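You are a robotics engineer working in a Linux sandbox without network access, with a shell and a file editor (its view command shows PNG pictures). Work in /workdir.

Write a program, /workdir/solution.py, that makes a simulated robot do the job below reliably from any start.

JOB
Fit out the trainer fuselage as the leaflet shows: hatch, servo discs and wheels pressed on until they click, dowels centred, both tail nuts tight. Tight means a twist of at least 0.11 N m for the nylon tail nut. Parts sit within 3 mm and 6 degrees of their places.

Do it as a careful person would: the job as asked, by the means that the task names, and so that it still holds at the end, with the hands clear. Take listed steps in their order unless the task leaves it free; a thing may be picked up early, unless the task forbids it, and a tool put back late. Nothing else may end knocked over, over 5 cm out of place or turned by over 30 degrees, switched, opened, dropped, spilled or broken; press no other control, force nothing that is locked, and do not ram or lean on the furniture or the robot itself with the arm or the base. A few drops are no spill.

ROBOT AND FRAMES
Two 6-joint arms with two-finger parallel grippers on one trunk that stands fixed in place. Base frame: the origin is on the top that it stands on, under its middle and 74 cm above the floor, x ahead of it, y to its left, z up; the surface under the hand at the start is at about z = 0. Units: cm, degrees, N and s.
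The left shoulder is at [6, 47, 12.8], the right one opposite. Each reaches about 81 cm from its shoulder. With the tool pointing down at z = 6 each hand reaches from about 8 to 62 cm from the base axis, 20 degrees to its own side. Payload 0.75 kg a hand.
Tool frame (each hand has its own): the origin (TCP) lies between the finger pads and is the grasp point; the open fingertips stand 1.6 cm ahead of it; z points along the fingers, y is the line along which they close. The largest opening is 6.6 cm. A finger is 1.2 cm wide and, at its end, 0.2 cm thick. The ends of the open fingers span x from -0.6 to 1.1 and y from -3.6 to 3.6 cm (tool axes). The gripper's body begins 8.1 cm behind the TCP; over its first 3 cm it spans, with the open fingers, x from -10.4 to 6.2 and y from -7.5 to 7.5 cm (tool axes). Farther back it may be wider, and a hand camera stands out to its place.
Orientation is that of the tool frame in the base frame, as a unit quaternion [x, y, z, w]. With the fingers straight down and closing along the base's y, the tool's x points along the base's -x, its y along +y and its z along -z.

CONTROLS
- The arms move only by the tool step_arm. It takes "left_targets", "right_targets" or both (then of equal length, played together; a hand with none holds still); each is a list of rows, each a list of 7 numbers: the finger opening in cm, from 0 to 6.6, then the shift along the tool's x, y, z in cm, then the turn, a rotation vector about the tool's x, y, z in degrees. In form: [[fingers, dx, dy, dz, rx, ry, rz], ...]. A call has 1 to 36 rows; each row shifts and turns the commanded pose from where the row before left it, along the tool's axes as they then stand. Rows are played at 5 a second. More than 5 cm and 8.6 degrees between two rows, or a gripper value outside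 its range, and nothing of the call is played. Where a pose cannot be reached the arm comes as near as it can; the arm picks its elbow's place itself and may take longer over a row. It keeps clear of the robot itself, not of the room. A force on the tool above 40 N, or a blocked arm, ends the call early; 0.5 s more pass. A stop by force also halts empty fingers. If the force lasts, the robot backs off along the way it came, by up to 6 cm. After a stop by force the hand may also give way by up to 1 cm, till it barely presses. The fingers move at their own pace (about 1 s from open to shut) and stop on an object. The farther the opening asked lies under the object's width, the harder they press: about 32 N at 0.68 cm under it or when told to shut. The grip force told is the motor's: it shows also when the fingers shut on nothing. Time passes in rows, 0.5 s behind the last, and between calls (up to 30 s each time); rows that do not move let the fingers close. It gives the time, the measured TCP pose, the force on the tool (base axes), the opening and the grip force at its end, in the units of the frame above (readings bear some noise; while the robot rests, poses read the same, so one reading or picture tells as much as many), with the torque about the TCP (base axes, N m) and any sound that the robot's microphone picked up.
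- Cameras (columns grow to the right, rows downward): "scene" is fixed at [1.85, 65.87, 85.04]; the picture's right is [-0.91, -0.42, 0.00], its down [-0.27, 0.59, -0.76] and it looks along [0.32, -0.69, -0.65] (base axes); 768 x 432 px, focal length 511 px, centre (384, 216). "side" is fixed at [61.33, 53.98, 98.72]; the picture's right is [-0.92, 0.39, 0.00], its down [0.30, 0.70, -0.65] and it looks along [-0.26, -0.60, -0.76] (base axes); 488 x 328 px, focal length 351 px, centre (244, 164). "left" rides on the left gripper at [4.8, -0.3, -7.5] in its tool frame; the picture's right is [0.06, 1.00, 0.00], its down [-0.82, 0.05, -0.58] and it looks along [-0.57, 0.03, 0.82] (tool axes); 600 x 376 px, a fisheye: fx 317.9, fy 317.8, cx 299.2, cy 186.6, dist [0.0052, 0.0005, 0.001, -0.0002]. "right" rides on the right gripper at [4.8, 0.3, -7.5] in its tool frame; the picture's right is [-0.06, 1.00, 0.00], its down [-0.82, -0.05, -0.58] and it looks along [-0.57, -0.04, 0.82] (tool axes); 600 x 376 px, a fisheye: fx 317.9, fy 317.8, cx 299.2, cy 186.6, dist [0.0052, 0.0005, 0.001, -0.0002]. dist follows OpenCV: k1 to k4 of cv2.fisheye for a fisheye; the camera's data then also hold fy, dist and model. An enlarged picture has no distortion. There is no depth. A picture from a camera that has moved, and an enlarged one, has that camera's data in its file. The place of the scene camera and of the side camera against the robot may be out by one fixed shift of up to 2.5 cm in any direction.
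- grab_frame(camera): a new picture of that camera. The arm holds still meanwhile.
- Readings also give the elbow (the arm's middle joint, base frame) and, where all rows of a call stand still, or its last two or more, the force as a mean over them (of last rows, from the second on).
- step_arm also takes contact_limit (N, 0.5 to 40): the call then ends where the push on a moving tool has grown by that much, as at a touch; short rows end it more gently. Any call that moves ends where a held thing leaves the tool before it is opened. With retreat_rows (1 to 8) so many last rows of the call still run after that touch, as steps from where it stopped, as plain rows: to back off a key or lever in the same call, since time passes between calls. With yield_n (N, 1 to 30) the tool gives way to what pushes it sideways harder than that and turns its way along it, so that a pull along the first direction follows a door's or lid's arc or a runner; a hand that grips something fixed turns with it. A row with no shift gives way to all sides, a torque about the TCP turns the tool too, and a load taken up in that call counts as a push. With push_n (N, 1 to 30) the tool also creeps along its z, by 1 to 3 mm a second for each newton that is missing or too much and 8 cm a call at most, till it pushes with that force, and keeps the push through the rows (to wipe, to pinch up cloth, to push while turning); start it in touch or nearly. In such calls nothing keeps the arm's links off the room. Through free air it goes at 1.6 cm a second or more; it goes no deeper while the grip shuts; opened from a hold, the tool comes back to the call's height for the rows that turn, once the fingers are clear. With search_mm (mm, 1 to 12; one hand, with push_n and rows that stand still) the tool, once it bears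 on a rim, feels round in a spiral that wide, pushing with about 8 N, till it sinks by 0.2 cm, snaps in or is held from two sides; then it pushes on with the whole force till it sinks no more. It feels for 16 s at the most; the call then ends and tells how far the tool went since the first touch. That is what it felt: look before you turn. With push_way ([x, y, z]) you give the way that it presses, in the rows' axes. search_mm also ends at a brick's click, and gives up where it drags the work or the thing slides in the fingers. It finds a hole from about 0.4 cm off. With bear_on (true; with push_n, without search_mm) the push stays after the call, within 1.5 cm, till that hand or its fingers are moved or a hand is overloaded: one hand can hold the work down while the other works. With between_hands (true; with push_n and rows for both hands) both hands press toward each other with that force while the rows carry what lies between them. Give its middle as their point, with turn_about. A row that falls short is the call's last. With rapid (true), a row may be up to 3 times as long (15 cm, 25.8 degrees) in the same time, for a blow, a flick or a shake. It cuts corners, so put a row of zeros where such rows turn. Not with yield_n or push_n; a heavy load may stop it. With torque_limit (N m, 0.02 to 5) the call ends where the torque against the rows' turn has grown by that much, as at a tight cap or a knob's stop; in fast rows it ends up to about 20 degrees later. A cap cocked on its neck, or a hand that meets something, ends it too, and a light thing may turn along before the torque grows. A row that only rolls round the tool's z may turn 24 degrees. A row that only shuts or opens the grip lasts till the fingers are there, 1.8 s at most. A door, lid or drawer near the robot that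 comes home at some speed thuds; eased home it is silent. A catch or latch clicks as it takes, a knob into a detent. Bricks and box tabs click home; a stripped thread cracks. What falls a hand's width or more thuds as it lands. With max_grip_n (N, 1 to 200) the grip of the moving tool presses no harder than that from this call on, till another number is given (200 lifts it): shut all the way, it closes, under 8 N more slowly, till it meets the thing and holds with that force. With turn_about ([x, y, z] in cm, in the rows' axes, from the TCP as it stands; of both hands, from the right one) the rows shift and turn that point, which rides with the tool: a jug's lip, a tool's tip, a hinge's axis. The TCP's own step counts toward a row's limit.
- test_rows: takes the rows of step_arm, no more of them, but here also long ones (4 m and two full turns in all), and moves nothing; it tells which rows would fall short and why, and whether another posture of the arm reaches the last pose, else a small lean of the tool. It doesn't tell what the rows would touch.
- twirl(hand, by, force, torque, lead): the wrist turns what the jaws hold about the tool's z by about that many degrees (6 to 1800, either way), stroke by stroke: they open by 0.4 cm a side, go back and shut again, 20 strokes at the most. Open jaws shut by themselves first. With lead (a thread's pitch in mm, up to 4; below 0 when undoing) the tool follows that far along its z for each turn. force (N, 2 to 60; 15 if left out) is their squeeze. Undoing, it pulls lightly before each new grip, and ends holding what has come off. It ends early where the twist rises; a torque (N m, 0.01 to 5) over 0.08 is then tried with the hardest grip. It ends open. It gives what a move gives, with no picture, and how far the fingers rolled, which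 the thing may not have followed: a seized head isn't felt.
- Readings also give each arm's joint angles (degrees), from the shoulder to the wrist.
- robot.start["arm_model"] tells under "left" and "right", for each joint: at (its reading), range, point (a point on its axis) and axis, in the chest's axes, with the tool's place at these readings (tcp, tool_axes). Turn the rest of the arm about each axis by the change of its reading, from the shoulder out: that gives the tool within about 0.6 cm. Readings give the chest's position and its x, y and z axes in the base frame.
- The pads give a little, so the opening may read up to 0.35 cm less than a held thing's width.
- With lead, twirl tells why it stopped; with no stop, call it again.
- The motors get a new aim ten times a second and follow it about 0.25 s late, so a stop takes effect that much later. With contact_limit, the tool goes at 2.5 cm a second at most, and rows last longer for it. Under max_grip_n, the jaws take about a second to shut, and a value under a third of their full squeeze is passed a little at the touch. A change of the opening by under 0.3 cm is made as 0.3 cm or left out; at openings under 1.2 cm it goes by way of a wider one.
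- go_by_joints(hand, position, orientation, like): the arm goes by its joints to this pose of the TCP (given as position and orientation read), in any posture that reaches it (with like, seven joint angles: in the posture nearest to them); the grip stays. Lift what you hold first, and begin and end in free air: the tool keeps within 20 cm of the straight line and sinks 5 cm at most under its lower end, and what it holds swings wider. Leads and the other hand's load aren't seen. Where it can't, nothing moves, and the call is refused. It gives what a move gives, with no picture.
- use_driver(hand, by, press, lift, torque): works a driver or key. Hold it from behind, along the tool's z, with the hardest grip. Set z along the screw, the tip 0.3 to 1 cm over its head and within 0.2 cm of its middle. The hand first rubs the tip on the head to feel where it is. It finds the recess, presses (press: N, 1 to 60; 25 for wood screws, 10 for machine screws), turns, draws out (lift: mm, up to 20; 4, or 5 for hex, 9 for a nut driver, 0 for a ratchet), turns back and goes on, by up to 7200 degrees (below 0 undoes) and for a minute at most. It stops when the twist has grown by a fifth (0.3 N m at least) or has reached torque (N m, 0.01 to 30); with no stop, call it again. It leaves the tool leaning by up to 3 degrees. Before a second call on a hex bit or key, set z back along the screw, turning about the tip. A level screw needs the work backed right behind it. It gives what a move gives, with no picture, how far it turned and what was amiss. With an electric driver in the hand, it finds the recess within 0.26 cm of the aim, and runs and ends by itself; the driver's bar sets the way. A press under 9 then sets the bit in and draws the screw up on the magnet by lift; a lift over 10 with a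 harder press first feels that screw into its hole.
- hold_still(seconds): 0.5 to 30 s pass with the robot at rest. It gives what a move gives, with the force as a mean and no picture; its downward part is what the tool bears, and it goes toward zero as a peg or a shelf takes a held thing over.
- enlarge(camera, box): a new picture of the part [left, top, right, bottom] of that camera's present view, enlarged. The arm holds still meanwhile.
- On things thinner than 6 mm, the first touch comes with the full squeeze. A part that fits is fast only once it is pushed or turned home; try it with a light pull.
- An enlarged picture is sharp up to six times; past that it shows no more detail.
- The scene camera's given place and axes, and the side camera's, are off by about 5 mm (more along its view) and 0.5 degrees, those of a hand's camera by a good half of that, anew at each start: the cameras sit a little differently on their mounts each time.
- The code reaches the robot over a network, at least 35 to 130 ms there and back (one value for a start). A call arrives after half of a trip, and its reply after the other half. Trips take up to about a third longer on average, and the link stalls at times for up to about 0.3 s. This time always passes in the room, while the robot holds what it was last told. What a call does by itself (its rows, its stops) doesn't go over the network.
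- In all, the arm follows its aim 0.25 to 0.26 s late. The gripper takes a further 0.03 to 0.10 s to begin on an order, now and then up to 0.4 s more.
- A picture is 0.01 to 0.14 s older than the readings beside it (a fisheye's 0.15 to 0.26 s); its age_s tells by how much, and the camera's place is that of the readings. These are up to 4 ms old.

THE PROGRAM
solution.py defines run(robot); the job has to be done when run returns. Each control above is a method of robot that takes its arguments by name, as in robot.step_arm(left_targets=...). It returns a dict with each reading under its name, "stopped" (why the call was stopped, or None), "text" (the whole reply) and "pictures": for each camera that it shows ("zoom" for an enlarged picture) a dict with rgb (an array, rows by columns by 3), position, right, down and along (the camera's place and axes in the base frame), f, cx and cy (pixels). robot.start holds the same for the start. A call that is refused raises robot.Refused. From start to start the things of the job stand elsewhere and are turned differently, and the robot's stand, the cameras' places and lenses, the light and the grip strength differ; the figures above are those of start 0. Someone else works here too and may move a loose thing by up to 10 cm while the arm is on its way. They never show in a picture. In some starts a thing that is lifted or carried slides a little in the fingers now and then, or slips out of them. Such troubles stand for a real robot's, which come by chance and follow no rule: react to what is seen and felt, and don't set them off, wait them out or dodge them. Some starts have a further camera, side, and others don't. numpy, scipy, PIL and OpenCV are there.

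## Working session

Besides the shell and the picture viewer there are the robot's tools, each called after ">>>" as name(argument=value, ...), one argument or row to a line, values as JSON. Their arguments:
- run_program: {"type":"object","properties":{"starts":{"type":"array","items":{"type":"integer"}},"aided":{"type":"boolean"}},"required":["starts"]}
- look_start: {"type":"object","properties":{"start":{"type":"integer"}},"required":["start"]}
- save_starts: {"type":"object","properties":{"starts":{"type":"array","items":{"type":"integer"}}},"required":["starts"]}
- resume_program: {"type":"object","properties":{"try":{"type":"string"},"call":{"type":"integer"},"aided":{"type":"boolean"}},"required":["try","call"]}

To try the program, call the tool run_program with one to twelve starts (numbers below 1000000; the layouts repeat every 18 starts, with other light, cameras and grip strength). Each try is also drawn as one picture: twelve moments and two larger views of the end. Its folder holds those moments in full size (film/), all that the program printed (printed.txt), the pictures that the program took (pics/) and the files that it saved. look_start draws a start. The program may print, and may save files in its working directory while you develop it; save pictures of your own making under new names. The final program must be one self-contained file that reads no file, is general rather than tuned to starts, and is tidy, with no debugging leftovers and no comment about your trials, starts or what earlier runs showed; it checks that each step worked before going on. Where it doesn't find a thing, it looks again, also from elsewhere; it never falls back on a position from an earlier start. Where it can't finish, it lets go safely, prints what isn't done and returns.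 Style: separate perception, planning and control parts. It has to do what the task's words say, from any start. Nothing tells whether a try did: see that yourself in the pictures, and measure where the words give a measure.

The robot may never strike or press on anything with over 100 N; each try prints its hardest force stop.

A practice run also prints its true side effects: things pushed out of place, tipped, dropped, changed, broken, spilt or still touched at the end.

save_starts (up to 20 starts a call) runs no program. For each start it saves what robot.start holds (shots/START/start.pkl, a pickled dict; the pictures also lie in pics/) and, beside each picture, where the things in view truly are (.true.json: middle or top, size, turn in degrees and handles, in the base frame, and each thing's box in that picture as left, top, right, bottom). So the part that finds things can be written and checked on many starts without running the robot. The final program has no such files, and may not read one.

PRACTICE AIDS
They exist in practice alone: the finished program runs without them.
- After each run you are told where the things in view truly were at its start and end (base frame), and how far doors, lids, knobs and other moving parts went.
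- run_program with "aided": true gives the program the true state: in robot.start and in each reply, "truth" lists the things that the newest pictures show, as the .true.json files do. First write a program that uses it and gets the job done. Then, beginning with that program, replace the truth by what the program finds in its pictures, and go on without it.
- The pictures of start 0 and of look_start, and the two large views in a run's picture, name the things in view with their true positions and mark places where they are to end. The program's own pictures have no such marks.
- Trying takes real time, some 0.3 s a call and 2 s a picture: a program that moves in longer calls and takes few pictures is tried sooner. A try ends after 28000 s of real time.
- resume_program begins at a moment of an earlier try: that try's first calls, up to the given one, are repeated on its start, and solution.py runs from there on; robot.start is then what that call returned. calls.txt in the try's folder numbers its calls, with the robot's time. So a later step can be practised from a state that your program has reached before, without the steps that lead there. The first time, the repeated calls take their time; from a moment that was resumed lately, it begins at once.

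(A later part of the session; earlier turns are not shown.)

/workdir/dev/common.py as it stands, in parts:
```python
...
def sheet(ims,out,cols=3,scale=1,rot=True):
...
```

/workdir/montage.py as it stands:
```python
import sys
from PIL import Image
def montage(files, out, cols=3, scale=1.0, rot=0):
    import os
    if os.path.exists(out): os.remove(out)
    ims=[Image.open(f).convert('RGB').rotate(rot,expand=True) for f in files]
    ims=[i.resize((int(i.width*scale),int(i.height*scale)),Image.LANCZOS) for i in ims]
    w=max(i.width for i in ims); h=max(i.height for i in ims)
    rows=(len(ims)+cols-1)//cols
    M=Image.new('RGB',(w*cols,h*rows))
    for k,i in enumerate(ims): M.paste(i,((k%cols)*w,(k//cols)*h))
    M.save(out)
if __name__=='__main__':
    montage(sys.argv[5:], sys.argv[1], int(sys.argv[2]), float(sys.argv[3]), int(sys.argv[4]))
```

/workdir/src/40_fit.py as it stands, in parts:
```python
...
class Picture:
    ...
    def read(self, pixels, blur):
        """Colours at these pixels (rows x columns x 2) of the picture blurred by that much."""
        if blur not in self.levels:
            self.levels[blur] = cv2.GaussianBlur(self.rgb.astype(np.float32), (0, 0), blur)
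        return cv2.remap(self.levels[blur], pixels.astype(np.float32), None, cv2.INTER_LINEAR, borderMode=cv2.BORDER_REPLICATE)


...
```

```bash
cd /workdir && cat devlib.py dev/parts.py; cat body.py
```

```text
import numpy as np, pickle, time
from scipy.spatial.transform import Rotation as Rot
np.set_printoptions(precision=2,suppress=True,linewidth=200)
DOWN=Rot.from_quat([0,1,0,0])
def ori(yaw=0,pitch=0,roll=0,spin=0):
    "yaw about Z, pitch outward (fingers toward heading), roll sideways, spin about tool z"
    return Rot.from_euler('z',yaw,degrees=True)*Rot.from_euler('y',-pitch,degrees=True)*Rot.from_euler('x',roll,degrees=True)*DOWN*Rot.from_euler('z',spin,degrees=True)
class Dev:
    def __init__(s,robot,hand,log):
        s.r=robot; s.h=hand; st=robot.start; s.log=log
        s.P=np.array(st[hand+'_position']); s.R=Rot.from_quat(st[hand+'_orientation']); s.g=st[hand+'_gripper_width']; s.last=st; s.K=Kin(st,hand)
    def rows(s,p,Rn,step=3,astep=7,g=None):
        p=np.array(p,float)
        n=int(max(np.linalg.norm(p-s.P)/step,np.degrees((s.R.inv()*Rn).magnitude())/astep))+1
        rv=(s.R.inv()*Rn).as_rotvec()/n
        rows=[]
        for i in range(n):
            Ri=s.R*Rot.from_rotvec(rv*i)
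            rows.append([s.g if g is None else g]+list(Ri.inv().apply((p-s.P)/n))+list(np.degrees(rv)))
        return rows
    def go(s,p,Rn=None,step=3,astep=7,g=None,still=1,**kw):
        Rn=s.R if Rn is None else Rn
        if g is not None: s.g=g
        q=np.array(s.last[s.h+'_joint angles'])[IDX]; rv=(s.R.inv()*Rn).as_rotvec()
        for f in np.linspace(0,1,12)[1:]:
            ok,q=s.K.ok(s.P+f*(np.array(p)-s.P),(s.R*Rot.from_rotvec(rv*f)).as_matrix(),q)
            if not ok: print('UNREACHABLE',np.array(p),f,q); return None
        rows=s.rows(p,Rn,step,astep)+[[s.g,0,0,0,0,0,0]]*still
        while rows:
            r=s.r.step_arm(**{s.h+'_targets':rows[:36]},**kw); rows=rows[36:]
            if r['stopped']: print('STOP',r['stopped']); break
        s.P,s.R=np.array(p,float),Rn
        s.last=r
        e=np.array(r[s.h+'_position'])-s.P; a=np.degrees((Rot.from_quat(r[s.h+'_orientation'])*Rn.inv()).as_rotvec())
        print(s.h,'t',r['t'],'cmd',s.P,'err',e,'aerr',a,'F',r[s.h+'_force'],'q',r[s.h+'_joint angles'],'w',r[s.h+'_gripper_width'])
        if r['stopped'] or 'out of reach' in r['text']: s.sync(); print([x for x in r['text'].split('\n') if not x.startswith(('left_','right_','chest'))])
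        s.log.append(dict(kind='go',hand=s.h,P=s.P,R=s.R.as_matrix(),r={k:v for k,v in r.items() if k!='pictures'}))
        return r
    def sync(s):
        s.P=np.array(s.last[s.h+'_position']); s.R=Rot.from_quat(s.last[s.h+'_orientation'])
    def snap(s,box=None,tag=''):
        if box is None: r=s.r.grab_frame(camera=s.h); p=r['pictures'][s.h]
        else: r=s.r.enlarge(camera=s.h,box=[int(b) for b in box]); p=r['pictures']['zoom']
        s.log.append(dict(kind='pic',hand=s.h,box=box,tag=tag,pic=p,r={k:v for k,v in s.last.items() if k!='pictures'},r2={k:v for k,v in r.items() if k!='pictures'}))
        return p
    def aim(s,target,R,dist,px=(300,110)):
        "tool position that puts target at that pixel and distance"
        sg=1 if s.h=='left' else -1
        cam=np.array([4.8,-0.3*sg,-7.5]); right=np.array([0.06*sg,1,0]); down=np.array([-0.82,0.05*sg,-0.58]); along=np.array([-0.57,0.035*sg,0.82])
        u=(np.array(px)-[299.2,186.6])/317.9; th=np.linalg.norm(u)+1e-9
        d=np.sin(th)*(u[0]*right+u[1]*down)/th+np.cos(th)*along
        return np.array(target)-R.apply(cam+dist*d/np.linalg.norm(d))
def save(log,name='log.pkl'):
    pickle.dump(log,open(name,'wb'))
def skew(a): return np.array([[0,-a[2],a[1]],[a[2],0,-a[0]],[-a[1],a[0],0]])
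def rodr(a,t):
    K=skew(a); return np.eye(3)+np.sin(t)*K+(1-np.cos(t))*K@K
IDX=[0,1,3,4,5,6]
class Kin:
    def __init__(s,start,hand):
        m=start['arm_model'][hand]; c=np.array(start['chest position']); c=np.array([0,0,12.8])
        s.at=np.array(m['at'])[IDX]; s.pt=np.array(m['point'])[IDX]+c; s.ax=np.array(m['axis'])[IDX]; s.ax/=np.linalg.norm(s.ax,axis=1)[:,None]
        s.tcp=np.array(m['tcp'])+c; s.R0=Rot.from_matrix(np.array(m['tool_axes']).T).as_matrix(); s.rng=np.array(m['range'])[IDX]
    def fk(s,q):
        R=np.eye(3); t=np.zeros(3); A=[];O=[]
        for i in range(6):
            A.append(R@s.ax[i]); O.append(R@s.pt[i]+t)
            Ri=rodr(s.ax[i],np.radians(q[i]-s.at[i]))
            t=t+R@(s.pt[i]-Ri@s.pt[i]); R=R@Ri
        p=R@s.tcp+t; A=np.array(A); O=np.array(O)
        return p,R@s.R0,np.vstack([np.cross(A,p-O).T,A.T]),O
    def ik(s,p,R,q):
        q=np.array(q,float)
        for it in range(60):
            p0,R0,J,_=s.fk(q); e=np.r_[p-p0,20*Rot.from_matrix(R@R0.T).as_rotvec()]; J=J*np.array([1,1,1,20,20,20])[:,None]
            if np.linalg.norm(e)<1e-3: break
            d=np.degrees(np.linalg.solve(J.T@J+0.5*np.eye(6),J.T@e)); q+=d*min(1,20/np.abs(d).max())
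        return q,np.linalg.norm(e)
    def ok(s,p,R,q):
        q,e=s.ik(np.array(p,float),R,q); return e<0.01 and (q>s.rng[:,0]+2).all() and (q<s.rng[:,1]-2).all(), q
exec(open('/workdir/dev/common.py').read())
def servo(p):
    return [box(2,2*p.l,(0,p.h),'blue',p.r), box(2*p.fw,5.4,(p.f0,p.f1),'blue'), rod(p.br,'z',(0,p.y),(p.h-.1,p.bh),'blue'),
            turned([(p.sr,p.bh),(p.sr,4.12),(p.sr-.06,4.2)],'z',(0,p.y),'brass',sides=12)]
def disc(p):
    return [turned([(1.2-p.c,p.z0),(1.2,p.z0+p.c),(1.2,p.z1-p.c),(1.2-p.c,p.z1)],'z',(0,0),'white',sides=32), rod(p.hr,'z',(0,0),(0,p.z0),'white'),
            turned([(p.sr,p.z1),(p.sr*.8,p.top)],'z',(0,0),'steel',sides=16)]
def nut(p): return [rod(p.r,'z',(0,0),(0,p.h),'black'), rod(p.hr,'z',(0,0),(p.h-.1,p.h+.004),'hole',sides=16)]
def pack(p): return [box(3,2*p.l,(0,p.h),'yellow',p.r)]
def receiver(p): return [box(2.8,2*p.l,(0,p.h),'slate',p.r),box(2*p.a,2*p.b,(p.h-.1,p.h+p.t),'white')]
def tailplane(p):
    o=[(p.x0,0)]+[(x,s*y) for s in(1,-1) for x,y in((p.x1,p.y1),(p.x2,13),(p.x3,13),(p.x4,p.y4))]
    S=[prism(o,'z',(0,.6),'white')]
    for s in(1,-1):
        S.append(prism([(p.a0,s*p.b0),(p.a1,s*p.b1),(p.a2,s*p.b1),(p.a3,s*p.b0)],'z',(.5,.604),'red'))
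        S.append(rod(p.hr,'z',(0,s*p.hy),(.5,.604),'hole',sides=16))
    return S
def tank(p):
    return [box(2*p.l,4,(0,3.8),'cream',p.r),rod(p.cr,'x',(0,p.cz),(p.l,p.l+p.cl),'black'),prism([(p.t0,0),(p.t1,p.tw),(p.t1,-p.tw)],'z',(3.7,3.804),'red')]+[rod(p.pr,'x',(s*p.py,p.pz),(p.l,p.pl),'brass',sides=8) for s in(1,-1)]
def hatch(p):
    return [box(12.4,2*p.w,(p.z0,p.z1),'red',p.r),box((p.kx-p.kl,p.kx+p.kl),2*p.kw,(p.z1-.1,p.top),'white',p.kr),box(10.8,6.9,(0,p.z0),'ply',traced=False)]
def fin(p):
    o=[(p.x0,p.t),(p.x1,p.z1),(p.x2,11.2),(p.x3,11.2),(p.x4,p.z4),(p.x5,p.t)]
    return [box((p.b0,p.b1),9,(0,p.t),'ply'),prism(o,'y',2*p.w,'red'),box((p.s0,p.s1),2*p.w+.008,(p.sz0,p.sz1),'white')]+[rod(p.hr,'z',(0,s*p.hy),(0.1,p.t+.004),'hole',sides=16) for s in(1,-1)]
def wheel(p,T=np.eye(4)):
    prof=[(p.R-p.a+p.a*np.cos(t),p.w*np.sin(t)) for t in np.radians(np.arange(-90,91,22.5))]
    return [Solid(apply(T,s.points),s.colour) for s in [turned(prof,'y',(0,0),'black',sides=24),rod(p.hr,'y',(0,0),2*p.w+.01,'lining'),rod(p.r,'y',(0,0),2*p.w+.02,'hole',sides=12)]]
def wheels(p):
    return wheel(p,shift(p.d,0,p.z))+wheel(p,shift(-p.d,0,p.z))+[box(2*p.bl,2*p.bw,(0,p.bz),'rack')]
def dowels(p):
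    S=[turned([(.22,-5.8),(.3,-5.68),(.3,5.68),(.22,5.8)],'y',(s*p.d,p.z),'beech',sides=12) for s in(1,-1)]+[box(2*p.bw,2*p.bl,(0,p.bz),'rack')]
    for s in(1,-1):
        S.append(box(2*p.bw,(s*p.y0,s*p.bl),(0,p.z-.3),'rack'))
        for a,b in((-p.bw,-p.d-.35),(-p.d+.35,p.d-.35),(p.d+.35,p.bw)): S.append(box((a,b),(s*p.y0,s*p.bl),(0,p.z1),'rack'))
    return S
M={
'servo':(servo,dict(l=2,h=3.6,r=.1,fw=.9,f0=2.6,f1=2.85,br=.75,y=1,bh=3.75,sr=.22),(24.6,-38.7,0,89)),
'disc':(disc,dict(c=.07,z0=.4,z1=.8,hr=.6,sr=.3,top=.9),(30.9,-39.3,0,0)),
'nut':(nut,dict(r=.88,h=1.1,hr=.23),(33.5,-54.9,0,0)),
'pack':(pack,dict(l=2.6,h=2.8,r=.3),(27.3,-24.6,0,73)),
'receiver':(receiver,dict(l=2.25,h=1.8,r=.15,a=1.05,b=1.85,t=.004),(31.6,-19,0,79)),
'tailplane':(tailplane,dict(x0=4.3,x1=1.8,y1=12,x2=.8,x3=-2.3,x4=-3.3,y4=12,a0=2.2,a1=1.7,a2=-3.1,a3=-3.1,b0=8.8,b1=11.5,hr=.25,hy=3.3),(25.3+.5*.17,-65.3-.5,1.8,80)),
'tank':(tank,dict(l=4.2,r=.5,cr=.85,cz=2.1,cl=.5,t0=2.6,t1=1.2,tw=.85,pr=.15,py=.4,pz=2.2,pl=5.6),(38.7+.08,19-.7,0,97)),
'hatch':(hatch,dict(w=4,z0=.5,z1=.9,r=.1,kx=0,kl=1.6,kw=.7,top=2.2,kr=.3),(30.8,5.4,0,96)),
'fin':(fin,dict(x0=4.4,x1=.5,z1=10.2,x2=-.6,x3=-2.9,x4=-4,z4=10,x5=-4,t=.4,b0=-1.9,b1=1.9,w=.25,s0=-3.5,s1=1.2,sz0=6,sz1=7.4,hr=.25,hy=3.3),(61.1,17.4,0,58)),
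'dowel':(dowels,dict(d=1.6,z=1.9,bw=2.8,bl=4.2,bz=.3,y0=3.2,z1=1.9),(29.75,-7.8,0,85)),
'wheels':(wheels,dict(R=2.8,a=1,w=.95,hr=1.5,r=.22,d=4.6,z=3.1,bl=8,bw=1.8,bz=.3),(16.5,19.5,0,100)),
}
if __name__=='__main__':
    LL=[l for l in pickle.load(open('runs/007_start0/log.pkl','rb')) if l['kind']=='pic' and l['box']]
    ims=[]; out={}
    for name in sys.argv[1:]:
        build,P,(x,y,z,a)=M[name]; pics=[Picture(l['pic']) for l in LL if l['tag']==name]; poses=[]; pri=[]
        for pic in pics:
            g=inverse(pic.camera)@shift(x,y,z)@spin('z',a); cov=doubt(.6,2.5)+(doubt([1.5,1.5,0],[0,0,15],g) if name=='wheels' else 0)
            t=time.time(); r=fit([pic],build(NS(P)),g,cov); poses.append(r.pose); pri.append((g,cov)); print(name,round(r.quality,2),r.count,round(r.surprise,1),round(time.time()-t,2))
        P,poses=bundle(build,P,{'*':.15,'t':0 if name=='receiver' else .1},pics,poses,[10,8,6,5,4,3,2,1.5,1,1] if name in('fin','tailplane','wheels','dowel') else [6,5,4,3,2,1.5,1,1],prior_poses=pri)
        ims+=[draw(p,placed(build(P),T),count=300) for p,T in zip(pics,poses)][:3]
        pickle.dump((dict(P),poses),open(f'dev/{name}.pkl','wb'))
    sheet(ims,'v/a.png',6,.53)
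def run(robot):
    log=[]
    a=Dev(robot,'right',log)
    def play(qs):
        rows=[]
        for q in qs:
            p,R,_,_=a.K.fk(q); R=Rot.from_matrix(R)
            rows.append([6.6]+list(a.R.inv().apply(p-a.P))+list(np.degrees((a.R.inv()*R).as_rotvec()))); a.P,a.R=p,R
        a.last=r=robot.step_arm(right_targets=rows); return r
    def meas(q):
        r=a.last; return a.K.ik(np.array(r['right_position']),Rot.from_quat(r['right_orientation']).as_matrix(),q)[0]
    def show(tag,q0):
        r=a.last; print(tag,'t',r['t'],'dp(mm)',10*(np.array(r['right_position'])-a.K.fk(q0)[0]),'dq',meas(q0)-q0,'F',r['right_force'],r['right_moment'])
    a.go([42,-30,24],ori(10,0)); a.go([43,-30,19],ori(10,0))
    q0=a.K.ik(a.P,a.R.as_matrix(),np.array(a.last['right_joint angles'])[IDX])[0]
    for j in (0,4):
        for d in list(np.arange(0,1.01,.07)):
            play([q0+d*np.eye(6)[j]]); show('ramp%d %.2f'%(j,d),q0)
        play([q0])
    up=a.K.ik(a.P+[0,0,1.5],a.R.as_matrix(),q0)[0]
    for k in range(6):
        play([up,up]+[up+(q0-up)*f for f in(.25,.5,.75,1)]); show('down',q0)
    for k in range(2): play([q0]*3); show('rest',q0)
    off=np.array([1,-1.5,1.5,1,1,1])
    for k in range(6):
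        play([q0+off,q0+off]+[q0+off*f for f in(.75,.5,.25,0)]); show('uni',q0)
    for k in range(5):
        play([q0+off,q0+off,q0]); show('step',q0)
    rng=np.random.default_rng(0)
    amp=np.array([.9,1.6,1.3,1,1,1])
    for k in range(6):
        play([q0+rng.normal(0,1,6)]*2+[q0+amp*(-1)**i*(1-i/12) for i in range(13)]); show('dither',q0)
    for k in range(6):
        play([q0+rng.normal(0,1,6)]*2+[q0+amp*(-1)**(i//2)*(1-i/20)*.7 for i in range(21)]); show('dither2',q0)
    for k in range(2): play([q0]*3); show('rest',q0)
```

View /workdir/start0/pics/000_scene.png

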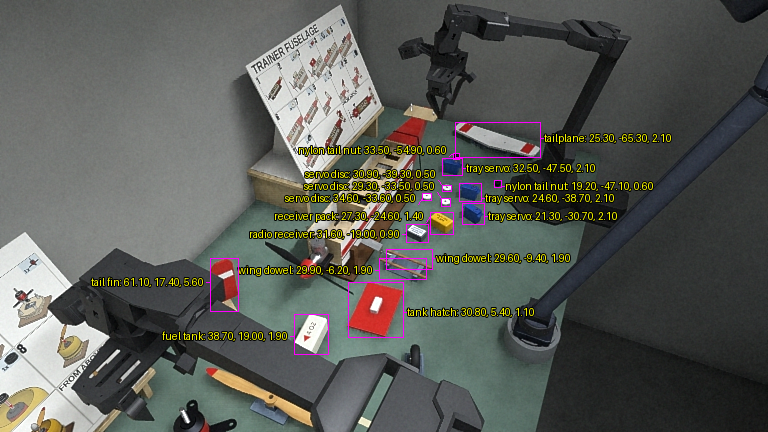

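```bash
cd /workdir && ls shots/0/pics; cat shots/0/pics/000_scene.true.json | head -80; python montage.py v/a.png 3 0.85 0 shots/{0,1,2,3,4,5,6,7,8}/pics/000_scene.png;  python montage.py v/b.png 3 0.85 0 shots/{9,10,11,12,13,14,15,16,17}/pics/000_scene.png
```

```text
000_left.json
000_left.png
000_left.true.json
000_right.json
000_right.png
000_right.true.json
000_scene.json
000_scene.png
000_scene.true.json
000_side.json
000_side.png
000_side.true.json
{"time_s": 0.0, "things": [{"name": "fuel tank", "centre": [38.7, 19.0, 1.9], "size": [9.8, 4.0, 3.8], "yaw": -83.0, "tilt": 0, "foot_top_z": [0.0, 3.8], "box": [294, 314, 328, 354]}, {"name": "receiver pack", "centre": [27.3, -24.6, 1.4], "size": [3.0, 5.2, 2.8], "yaw": -107.0, "tilt": 0, "foot_top_z": [0.0, 2.8], "box": [430, 212, 453, 234]}, {"name": "radio receiver", "centre": [31.6, -19.0, 0.9], "size": [2.8, 4.5, 1.8], "yaw": -101.0, "tilt": 0, "foot_top_z": [0.0, 1.8], "box": [406, 224, 428, 242]}, {"name": "tray servo", "centre": [21.3, -30.7, 2.1], "size": [2.0, 5.4, 4.2], "yaw": -113.0, "tilt": 0, "foot_top_z": [0.0, 4.2], "box": [462, 203, 484, 224]}, {"name": "tray servo", "centre": [24.6, -38.7, 2.1], "size": [2.0, 5.4, 4.2], "yaw": -91.0, "tilt": 0, "foot_top_z": [0.0, 4.2], "box": [459, 183, 481, 201]}, {"name": "tray servo", "centre": [32.5, -47.5, 2.1], "size": [2.0, 5.4, 4.2], "yaw": -87.0, "tilt": 0, "foot_top_z": [0.0, 4.2], "box": [442, 158, 462, 175]}, {"name": "wing dowel", "centre": [29.9, -6.2, 1.9], "size": [0.6, 11.6, 0.6], "yaw": -95.0, "tilt": 13, "foot_top_z": [1.5, 2.3], "box": [379, 258, 426, 279]}, {"name": "wing dowel", "centre": [29.6, -9.4, 1.9], "size": [0.6, 11.6, 0.6], "yaw": -95.0, "tilt": 13, "foot_top_z": [1.5, 2.3], "box": [386, 249, 432, 269]}, {"name": "tailplane", "centre":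 [25.3, -65.3, 2.1], "size": [7.6, 26.0, 0.6], "yaw": -100.0, "tilt": 0, "foot_top_z": [1.8, 2.4], "box": [455, 122, 540, 157]}, {"name": "tail fin", "centre": [61.1, 17.4, 5.6], "size": [8.4, 9.0, 11.2], "yaw": -122.0, "tilt": 0, "foot_top_z": [0.0, 11.2], "box": [210, 258, 238, 311]}, {"name": "tank hatch", "centre": [30.8, 5.4, 1.1], "size": [12.4, 8.0, 2.2], "yaw": -84.0, "tilt": 0, "foot_top_z": [0.0, 2.2], "box": [348, 282, 403, 337]}, {"name": "servo disc", "centre": [29.3, -33.5, 0.5], "size": [2.4, 2.4, 0.9], "yaw": -83.0, "tilt": 0, "foot_top_z": [0.0, 0.9], "box": [441, 198, 450, 206]}, {"name": "servo disc", "centre": [34.6, -33.6, 0.5], "size": [2.4, 2.4, 0.9], "yaw": -89.0, "tilt": 0, "foot_top_z": [0.0, 0.9], "box": [422, 193, 431, 200]}, {"name": "servo disc", "centre": [30.9, -39.3, 0.5], "size": [2.4, 2.4, 0.9], "yaw": -101.0, "tilt": 0, "foot_top_z": [0.0, 0.9], "box": [442, 185, 451, 191]}, {"name": "nylon tail nut", "centre": [33.5, -54.9, 0.6], "size": [1.8, 1.8, 1.1], "yaw": -64.0, "tilt": 0, "foot_top_z": [0.0, 1.1], "box": [453, 153, 459, 159]}, {"name": "nylon tail nut", "centre": [19.2, -47.1, 0.6], "size": [1.8, 1.8, 1.1], "yaw": -58.0, "tilt": 0, "foot_top_z": [0.0, 1.1], "box": [494, 180, 501, 187]}]}
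```

View /workdir/v/a.png

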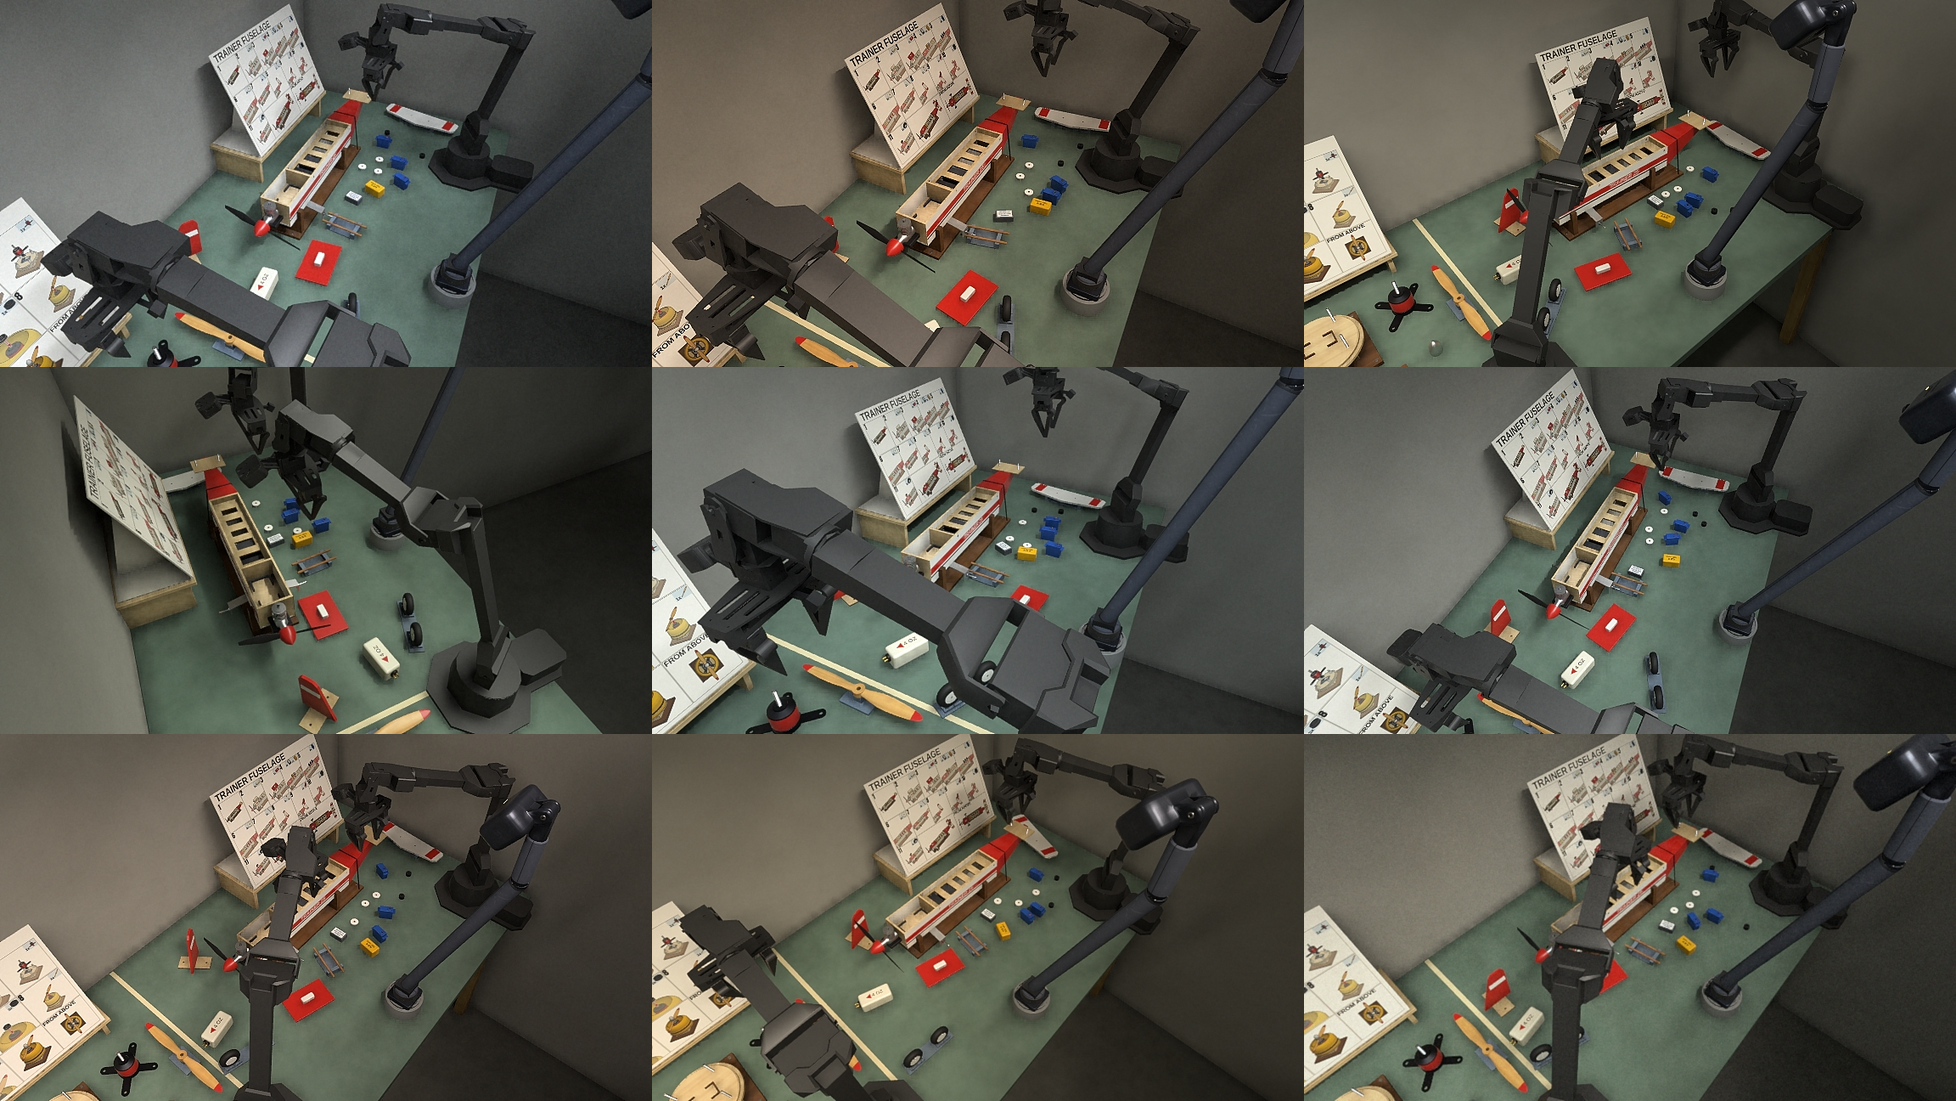

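View /workdir/v/b.png

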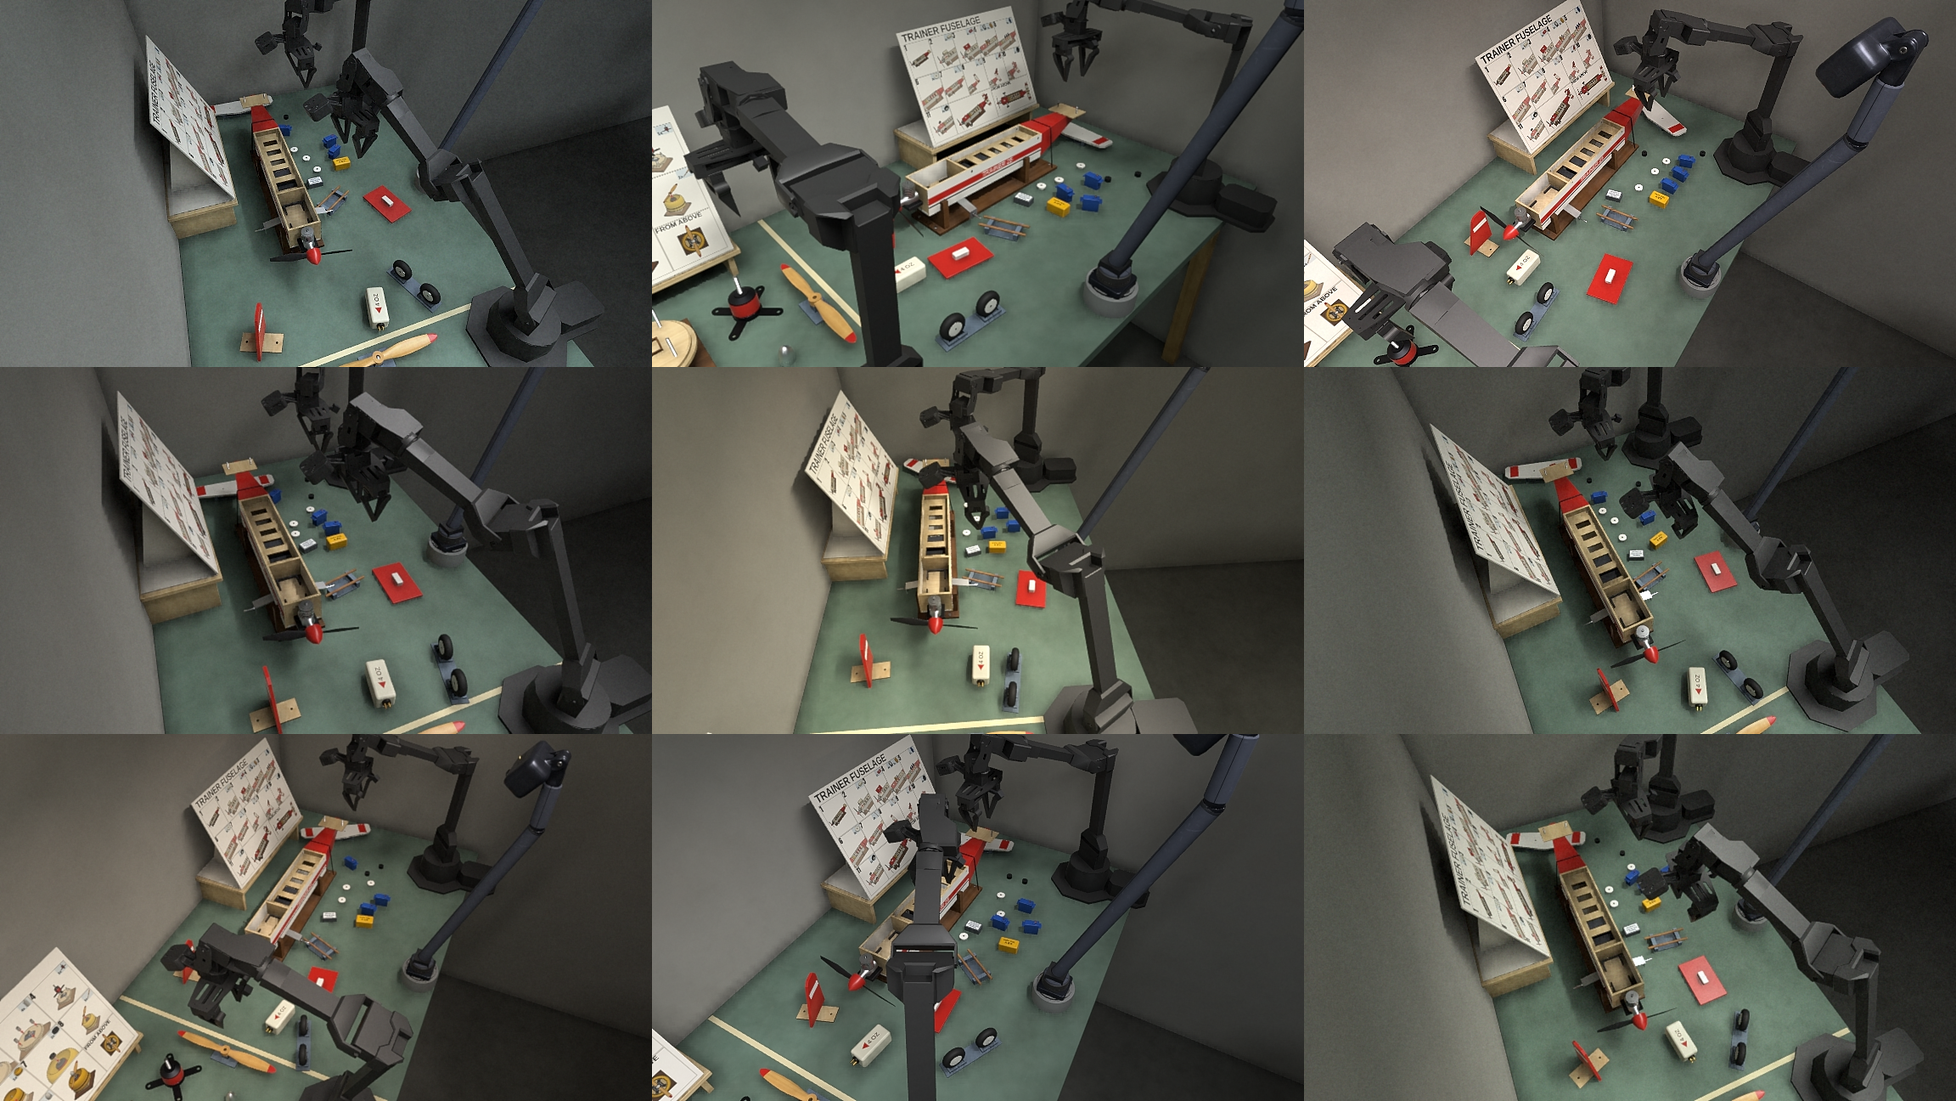

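```bash
cd /workdir && cat > /tmp/t.py <<'E'
exec(open('/workdir/dev/common.py').read())
L=[l for l in pickle.load(open('runs/008_start0/log.pkl','rb')) if l['kind']=='pic' and l['tag']=='finger']
print([(l['hand'],l['box'],l['r'][l['hand']+'_gripper_width']) for l in L])
sheet([l['pic']['rgb'] for l in L][:12],'v/a.png',4,.8,rot=False)
L=[l for l in pickle.load(open('runs/007_start0/log.pkl','rb')) if l['kind']=='pic' and l['box']]
print([l['tag'] for l in L])
sheet([l['pic']['rgb'] for l in L],'v/b.png',7,.46)
E
python /tmp/t.py; ls runs/00[2-5]*/pics | head -80
```

```text
[('left', [0, 0, 600, 376], 6.6), ('left', [170, 70, 430, 330], 6.6), ('left', None, 6.6), ('left', [0, 0, 600, 376], 5.0), ('left', [170, 70, 430, 330], 5.0), ('left', [0, 0, 600, 376], 3.5), ('left', [170, 70, 430, 330], 3.5), ('left', [0, 0, 600, 376], 2.0), ('left', [170, 70, 430, 330], 2.0), ('left', None, 2.0), ('left', [0, 0, 600, 376], 1.0), ('left', [170, 70, 430, 330], 1.0), ('left', [0, 0, 600, 376], 0.0), ('left', [170, 70, 430, 330], 0.0), ('right', [0, 0, 600, 376], 6.6), ('right', [170, 70, 430, 330], 6.6), ('right', None, 6.6), ('right', [0, 0, 600, 376], 5.0), ('right', [170, 70, 430, 330], 5.0), ('right', [0, 0, 600, 376], 3.5), ('right', [170, 70, 430, 330], 3.5), ('right', [0, 0, 600, 376], 2.0), ('right', [170, 70, 430, 330], 2.0), ('right', None, 2.0), ('right', [0, 0, 600, 376], 1.0), ('right', [170, 70, 430, 330], 1.0), ('right', [0, 0, 600, 376], 0.0), ('right', [170, 70, 430, 330], 0.0)]
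['servo', 'servo', 'servo', 'disc', 'disc', 'disc', 'nut', 'nut', 'nut', 'tailplane', 'tailplane', 'tailplane', 'tailplane', 'pack', 'pack', 'pack', 'receiver', 'receiver', 'receiver', 'dowel', 'dowel', 'dowel', 'tank', 'tank', 'tank', 'hatch', 'hatch', 'hatch', 'wheels', 'wheels', 'wheels', 'fin', 'fin', 'fin']
runs/002_start0/pics:
000_left.json
000_left.png
000_right.json
000_right.png
000_scene.json
000_scene.png
000_side.json
000_side.png
001_zoom.json
001_zoom.png
002_zoom.json
002_zoom.png
003_zoom.json
003_zoom.png
004_zoom.json
004_zoom.png
005_zoom.json
005_zoom.png
006_zoom.json
006_zoom.png
007_zoom.json
007_zoom.png
008_zoom.json
008_zoom.png
009_zoom.json
009_zoom.png

runs/003_start0/pics:
000_left.json
000_left.png
000_right.json
000_right.png
000_scene.json
000_scene.png
000_side.json
000_side.png
002_right.json
002_right.png
003_zoom.json
003_zoom.png
004_zoom.json
004_zoom.png
005_zoom.json
005_zoom.png

runs/004_start0/pics:
000_left.json
000_left.png
000_right.json
000_right.png
000_scene.json
000_scene.png
000_side.json
000_side.png
002_right.json
002_right.png
003_zoom.json
003_zoom.png
004_zoom.json
004_zoom.png
005_zoom.json
005_zoom.png
006_zoom.json
006_zoom.png
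007_zoom.json
007_zoom.png
008_zoom.json
008_zoom.png
009_zoom.json
009_zoom.png
010_zoom.json
010_zoom.png
011_zoom.json
011_zoom.png
012_zoom.json
012_zoom.png
013_zoom.json
013_zoom.png
014_zoom.json
```

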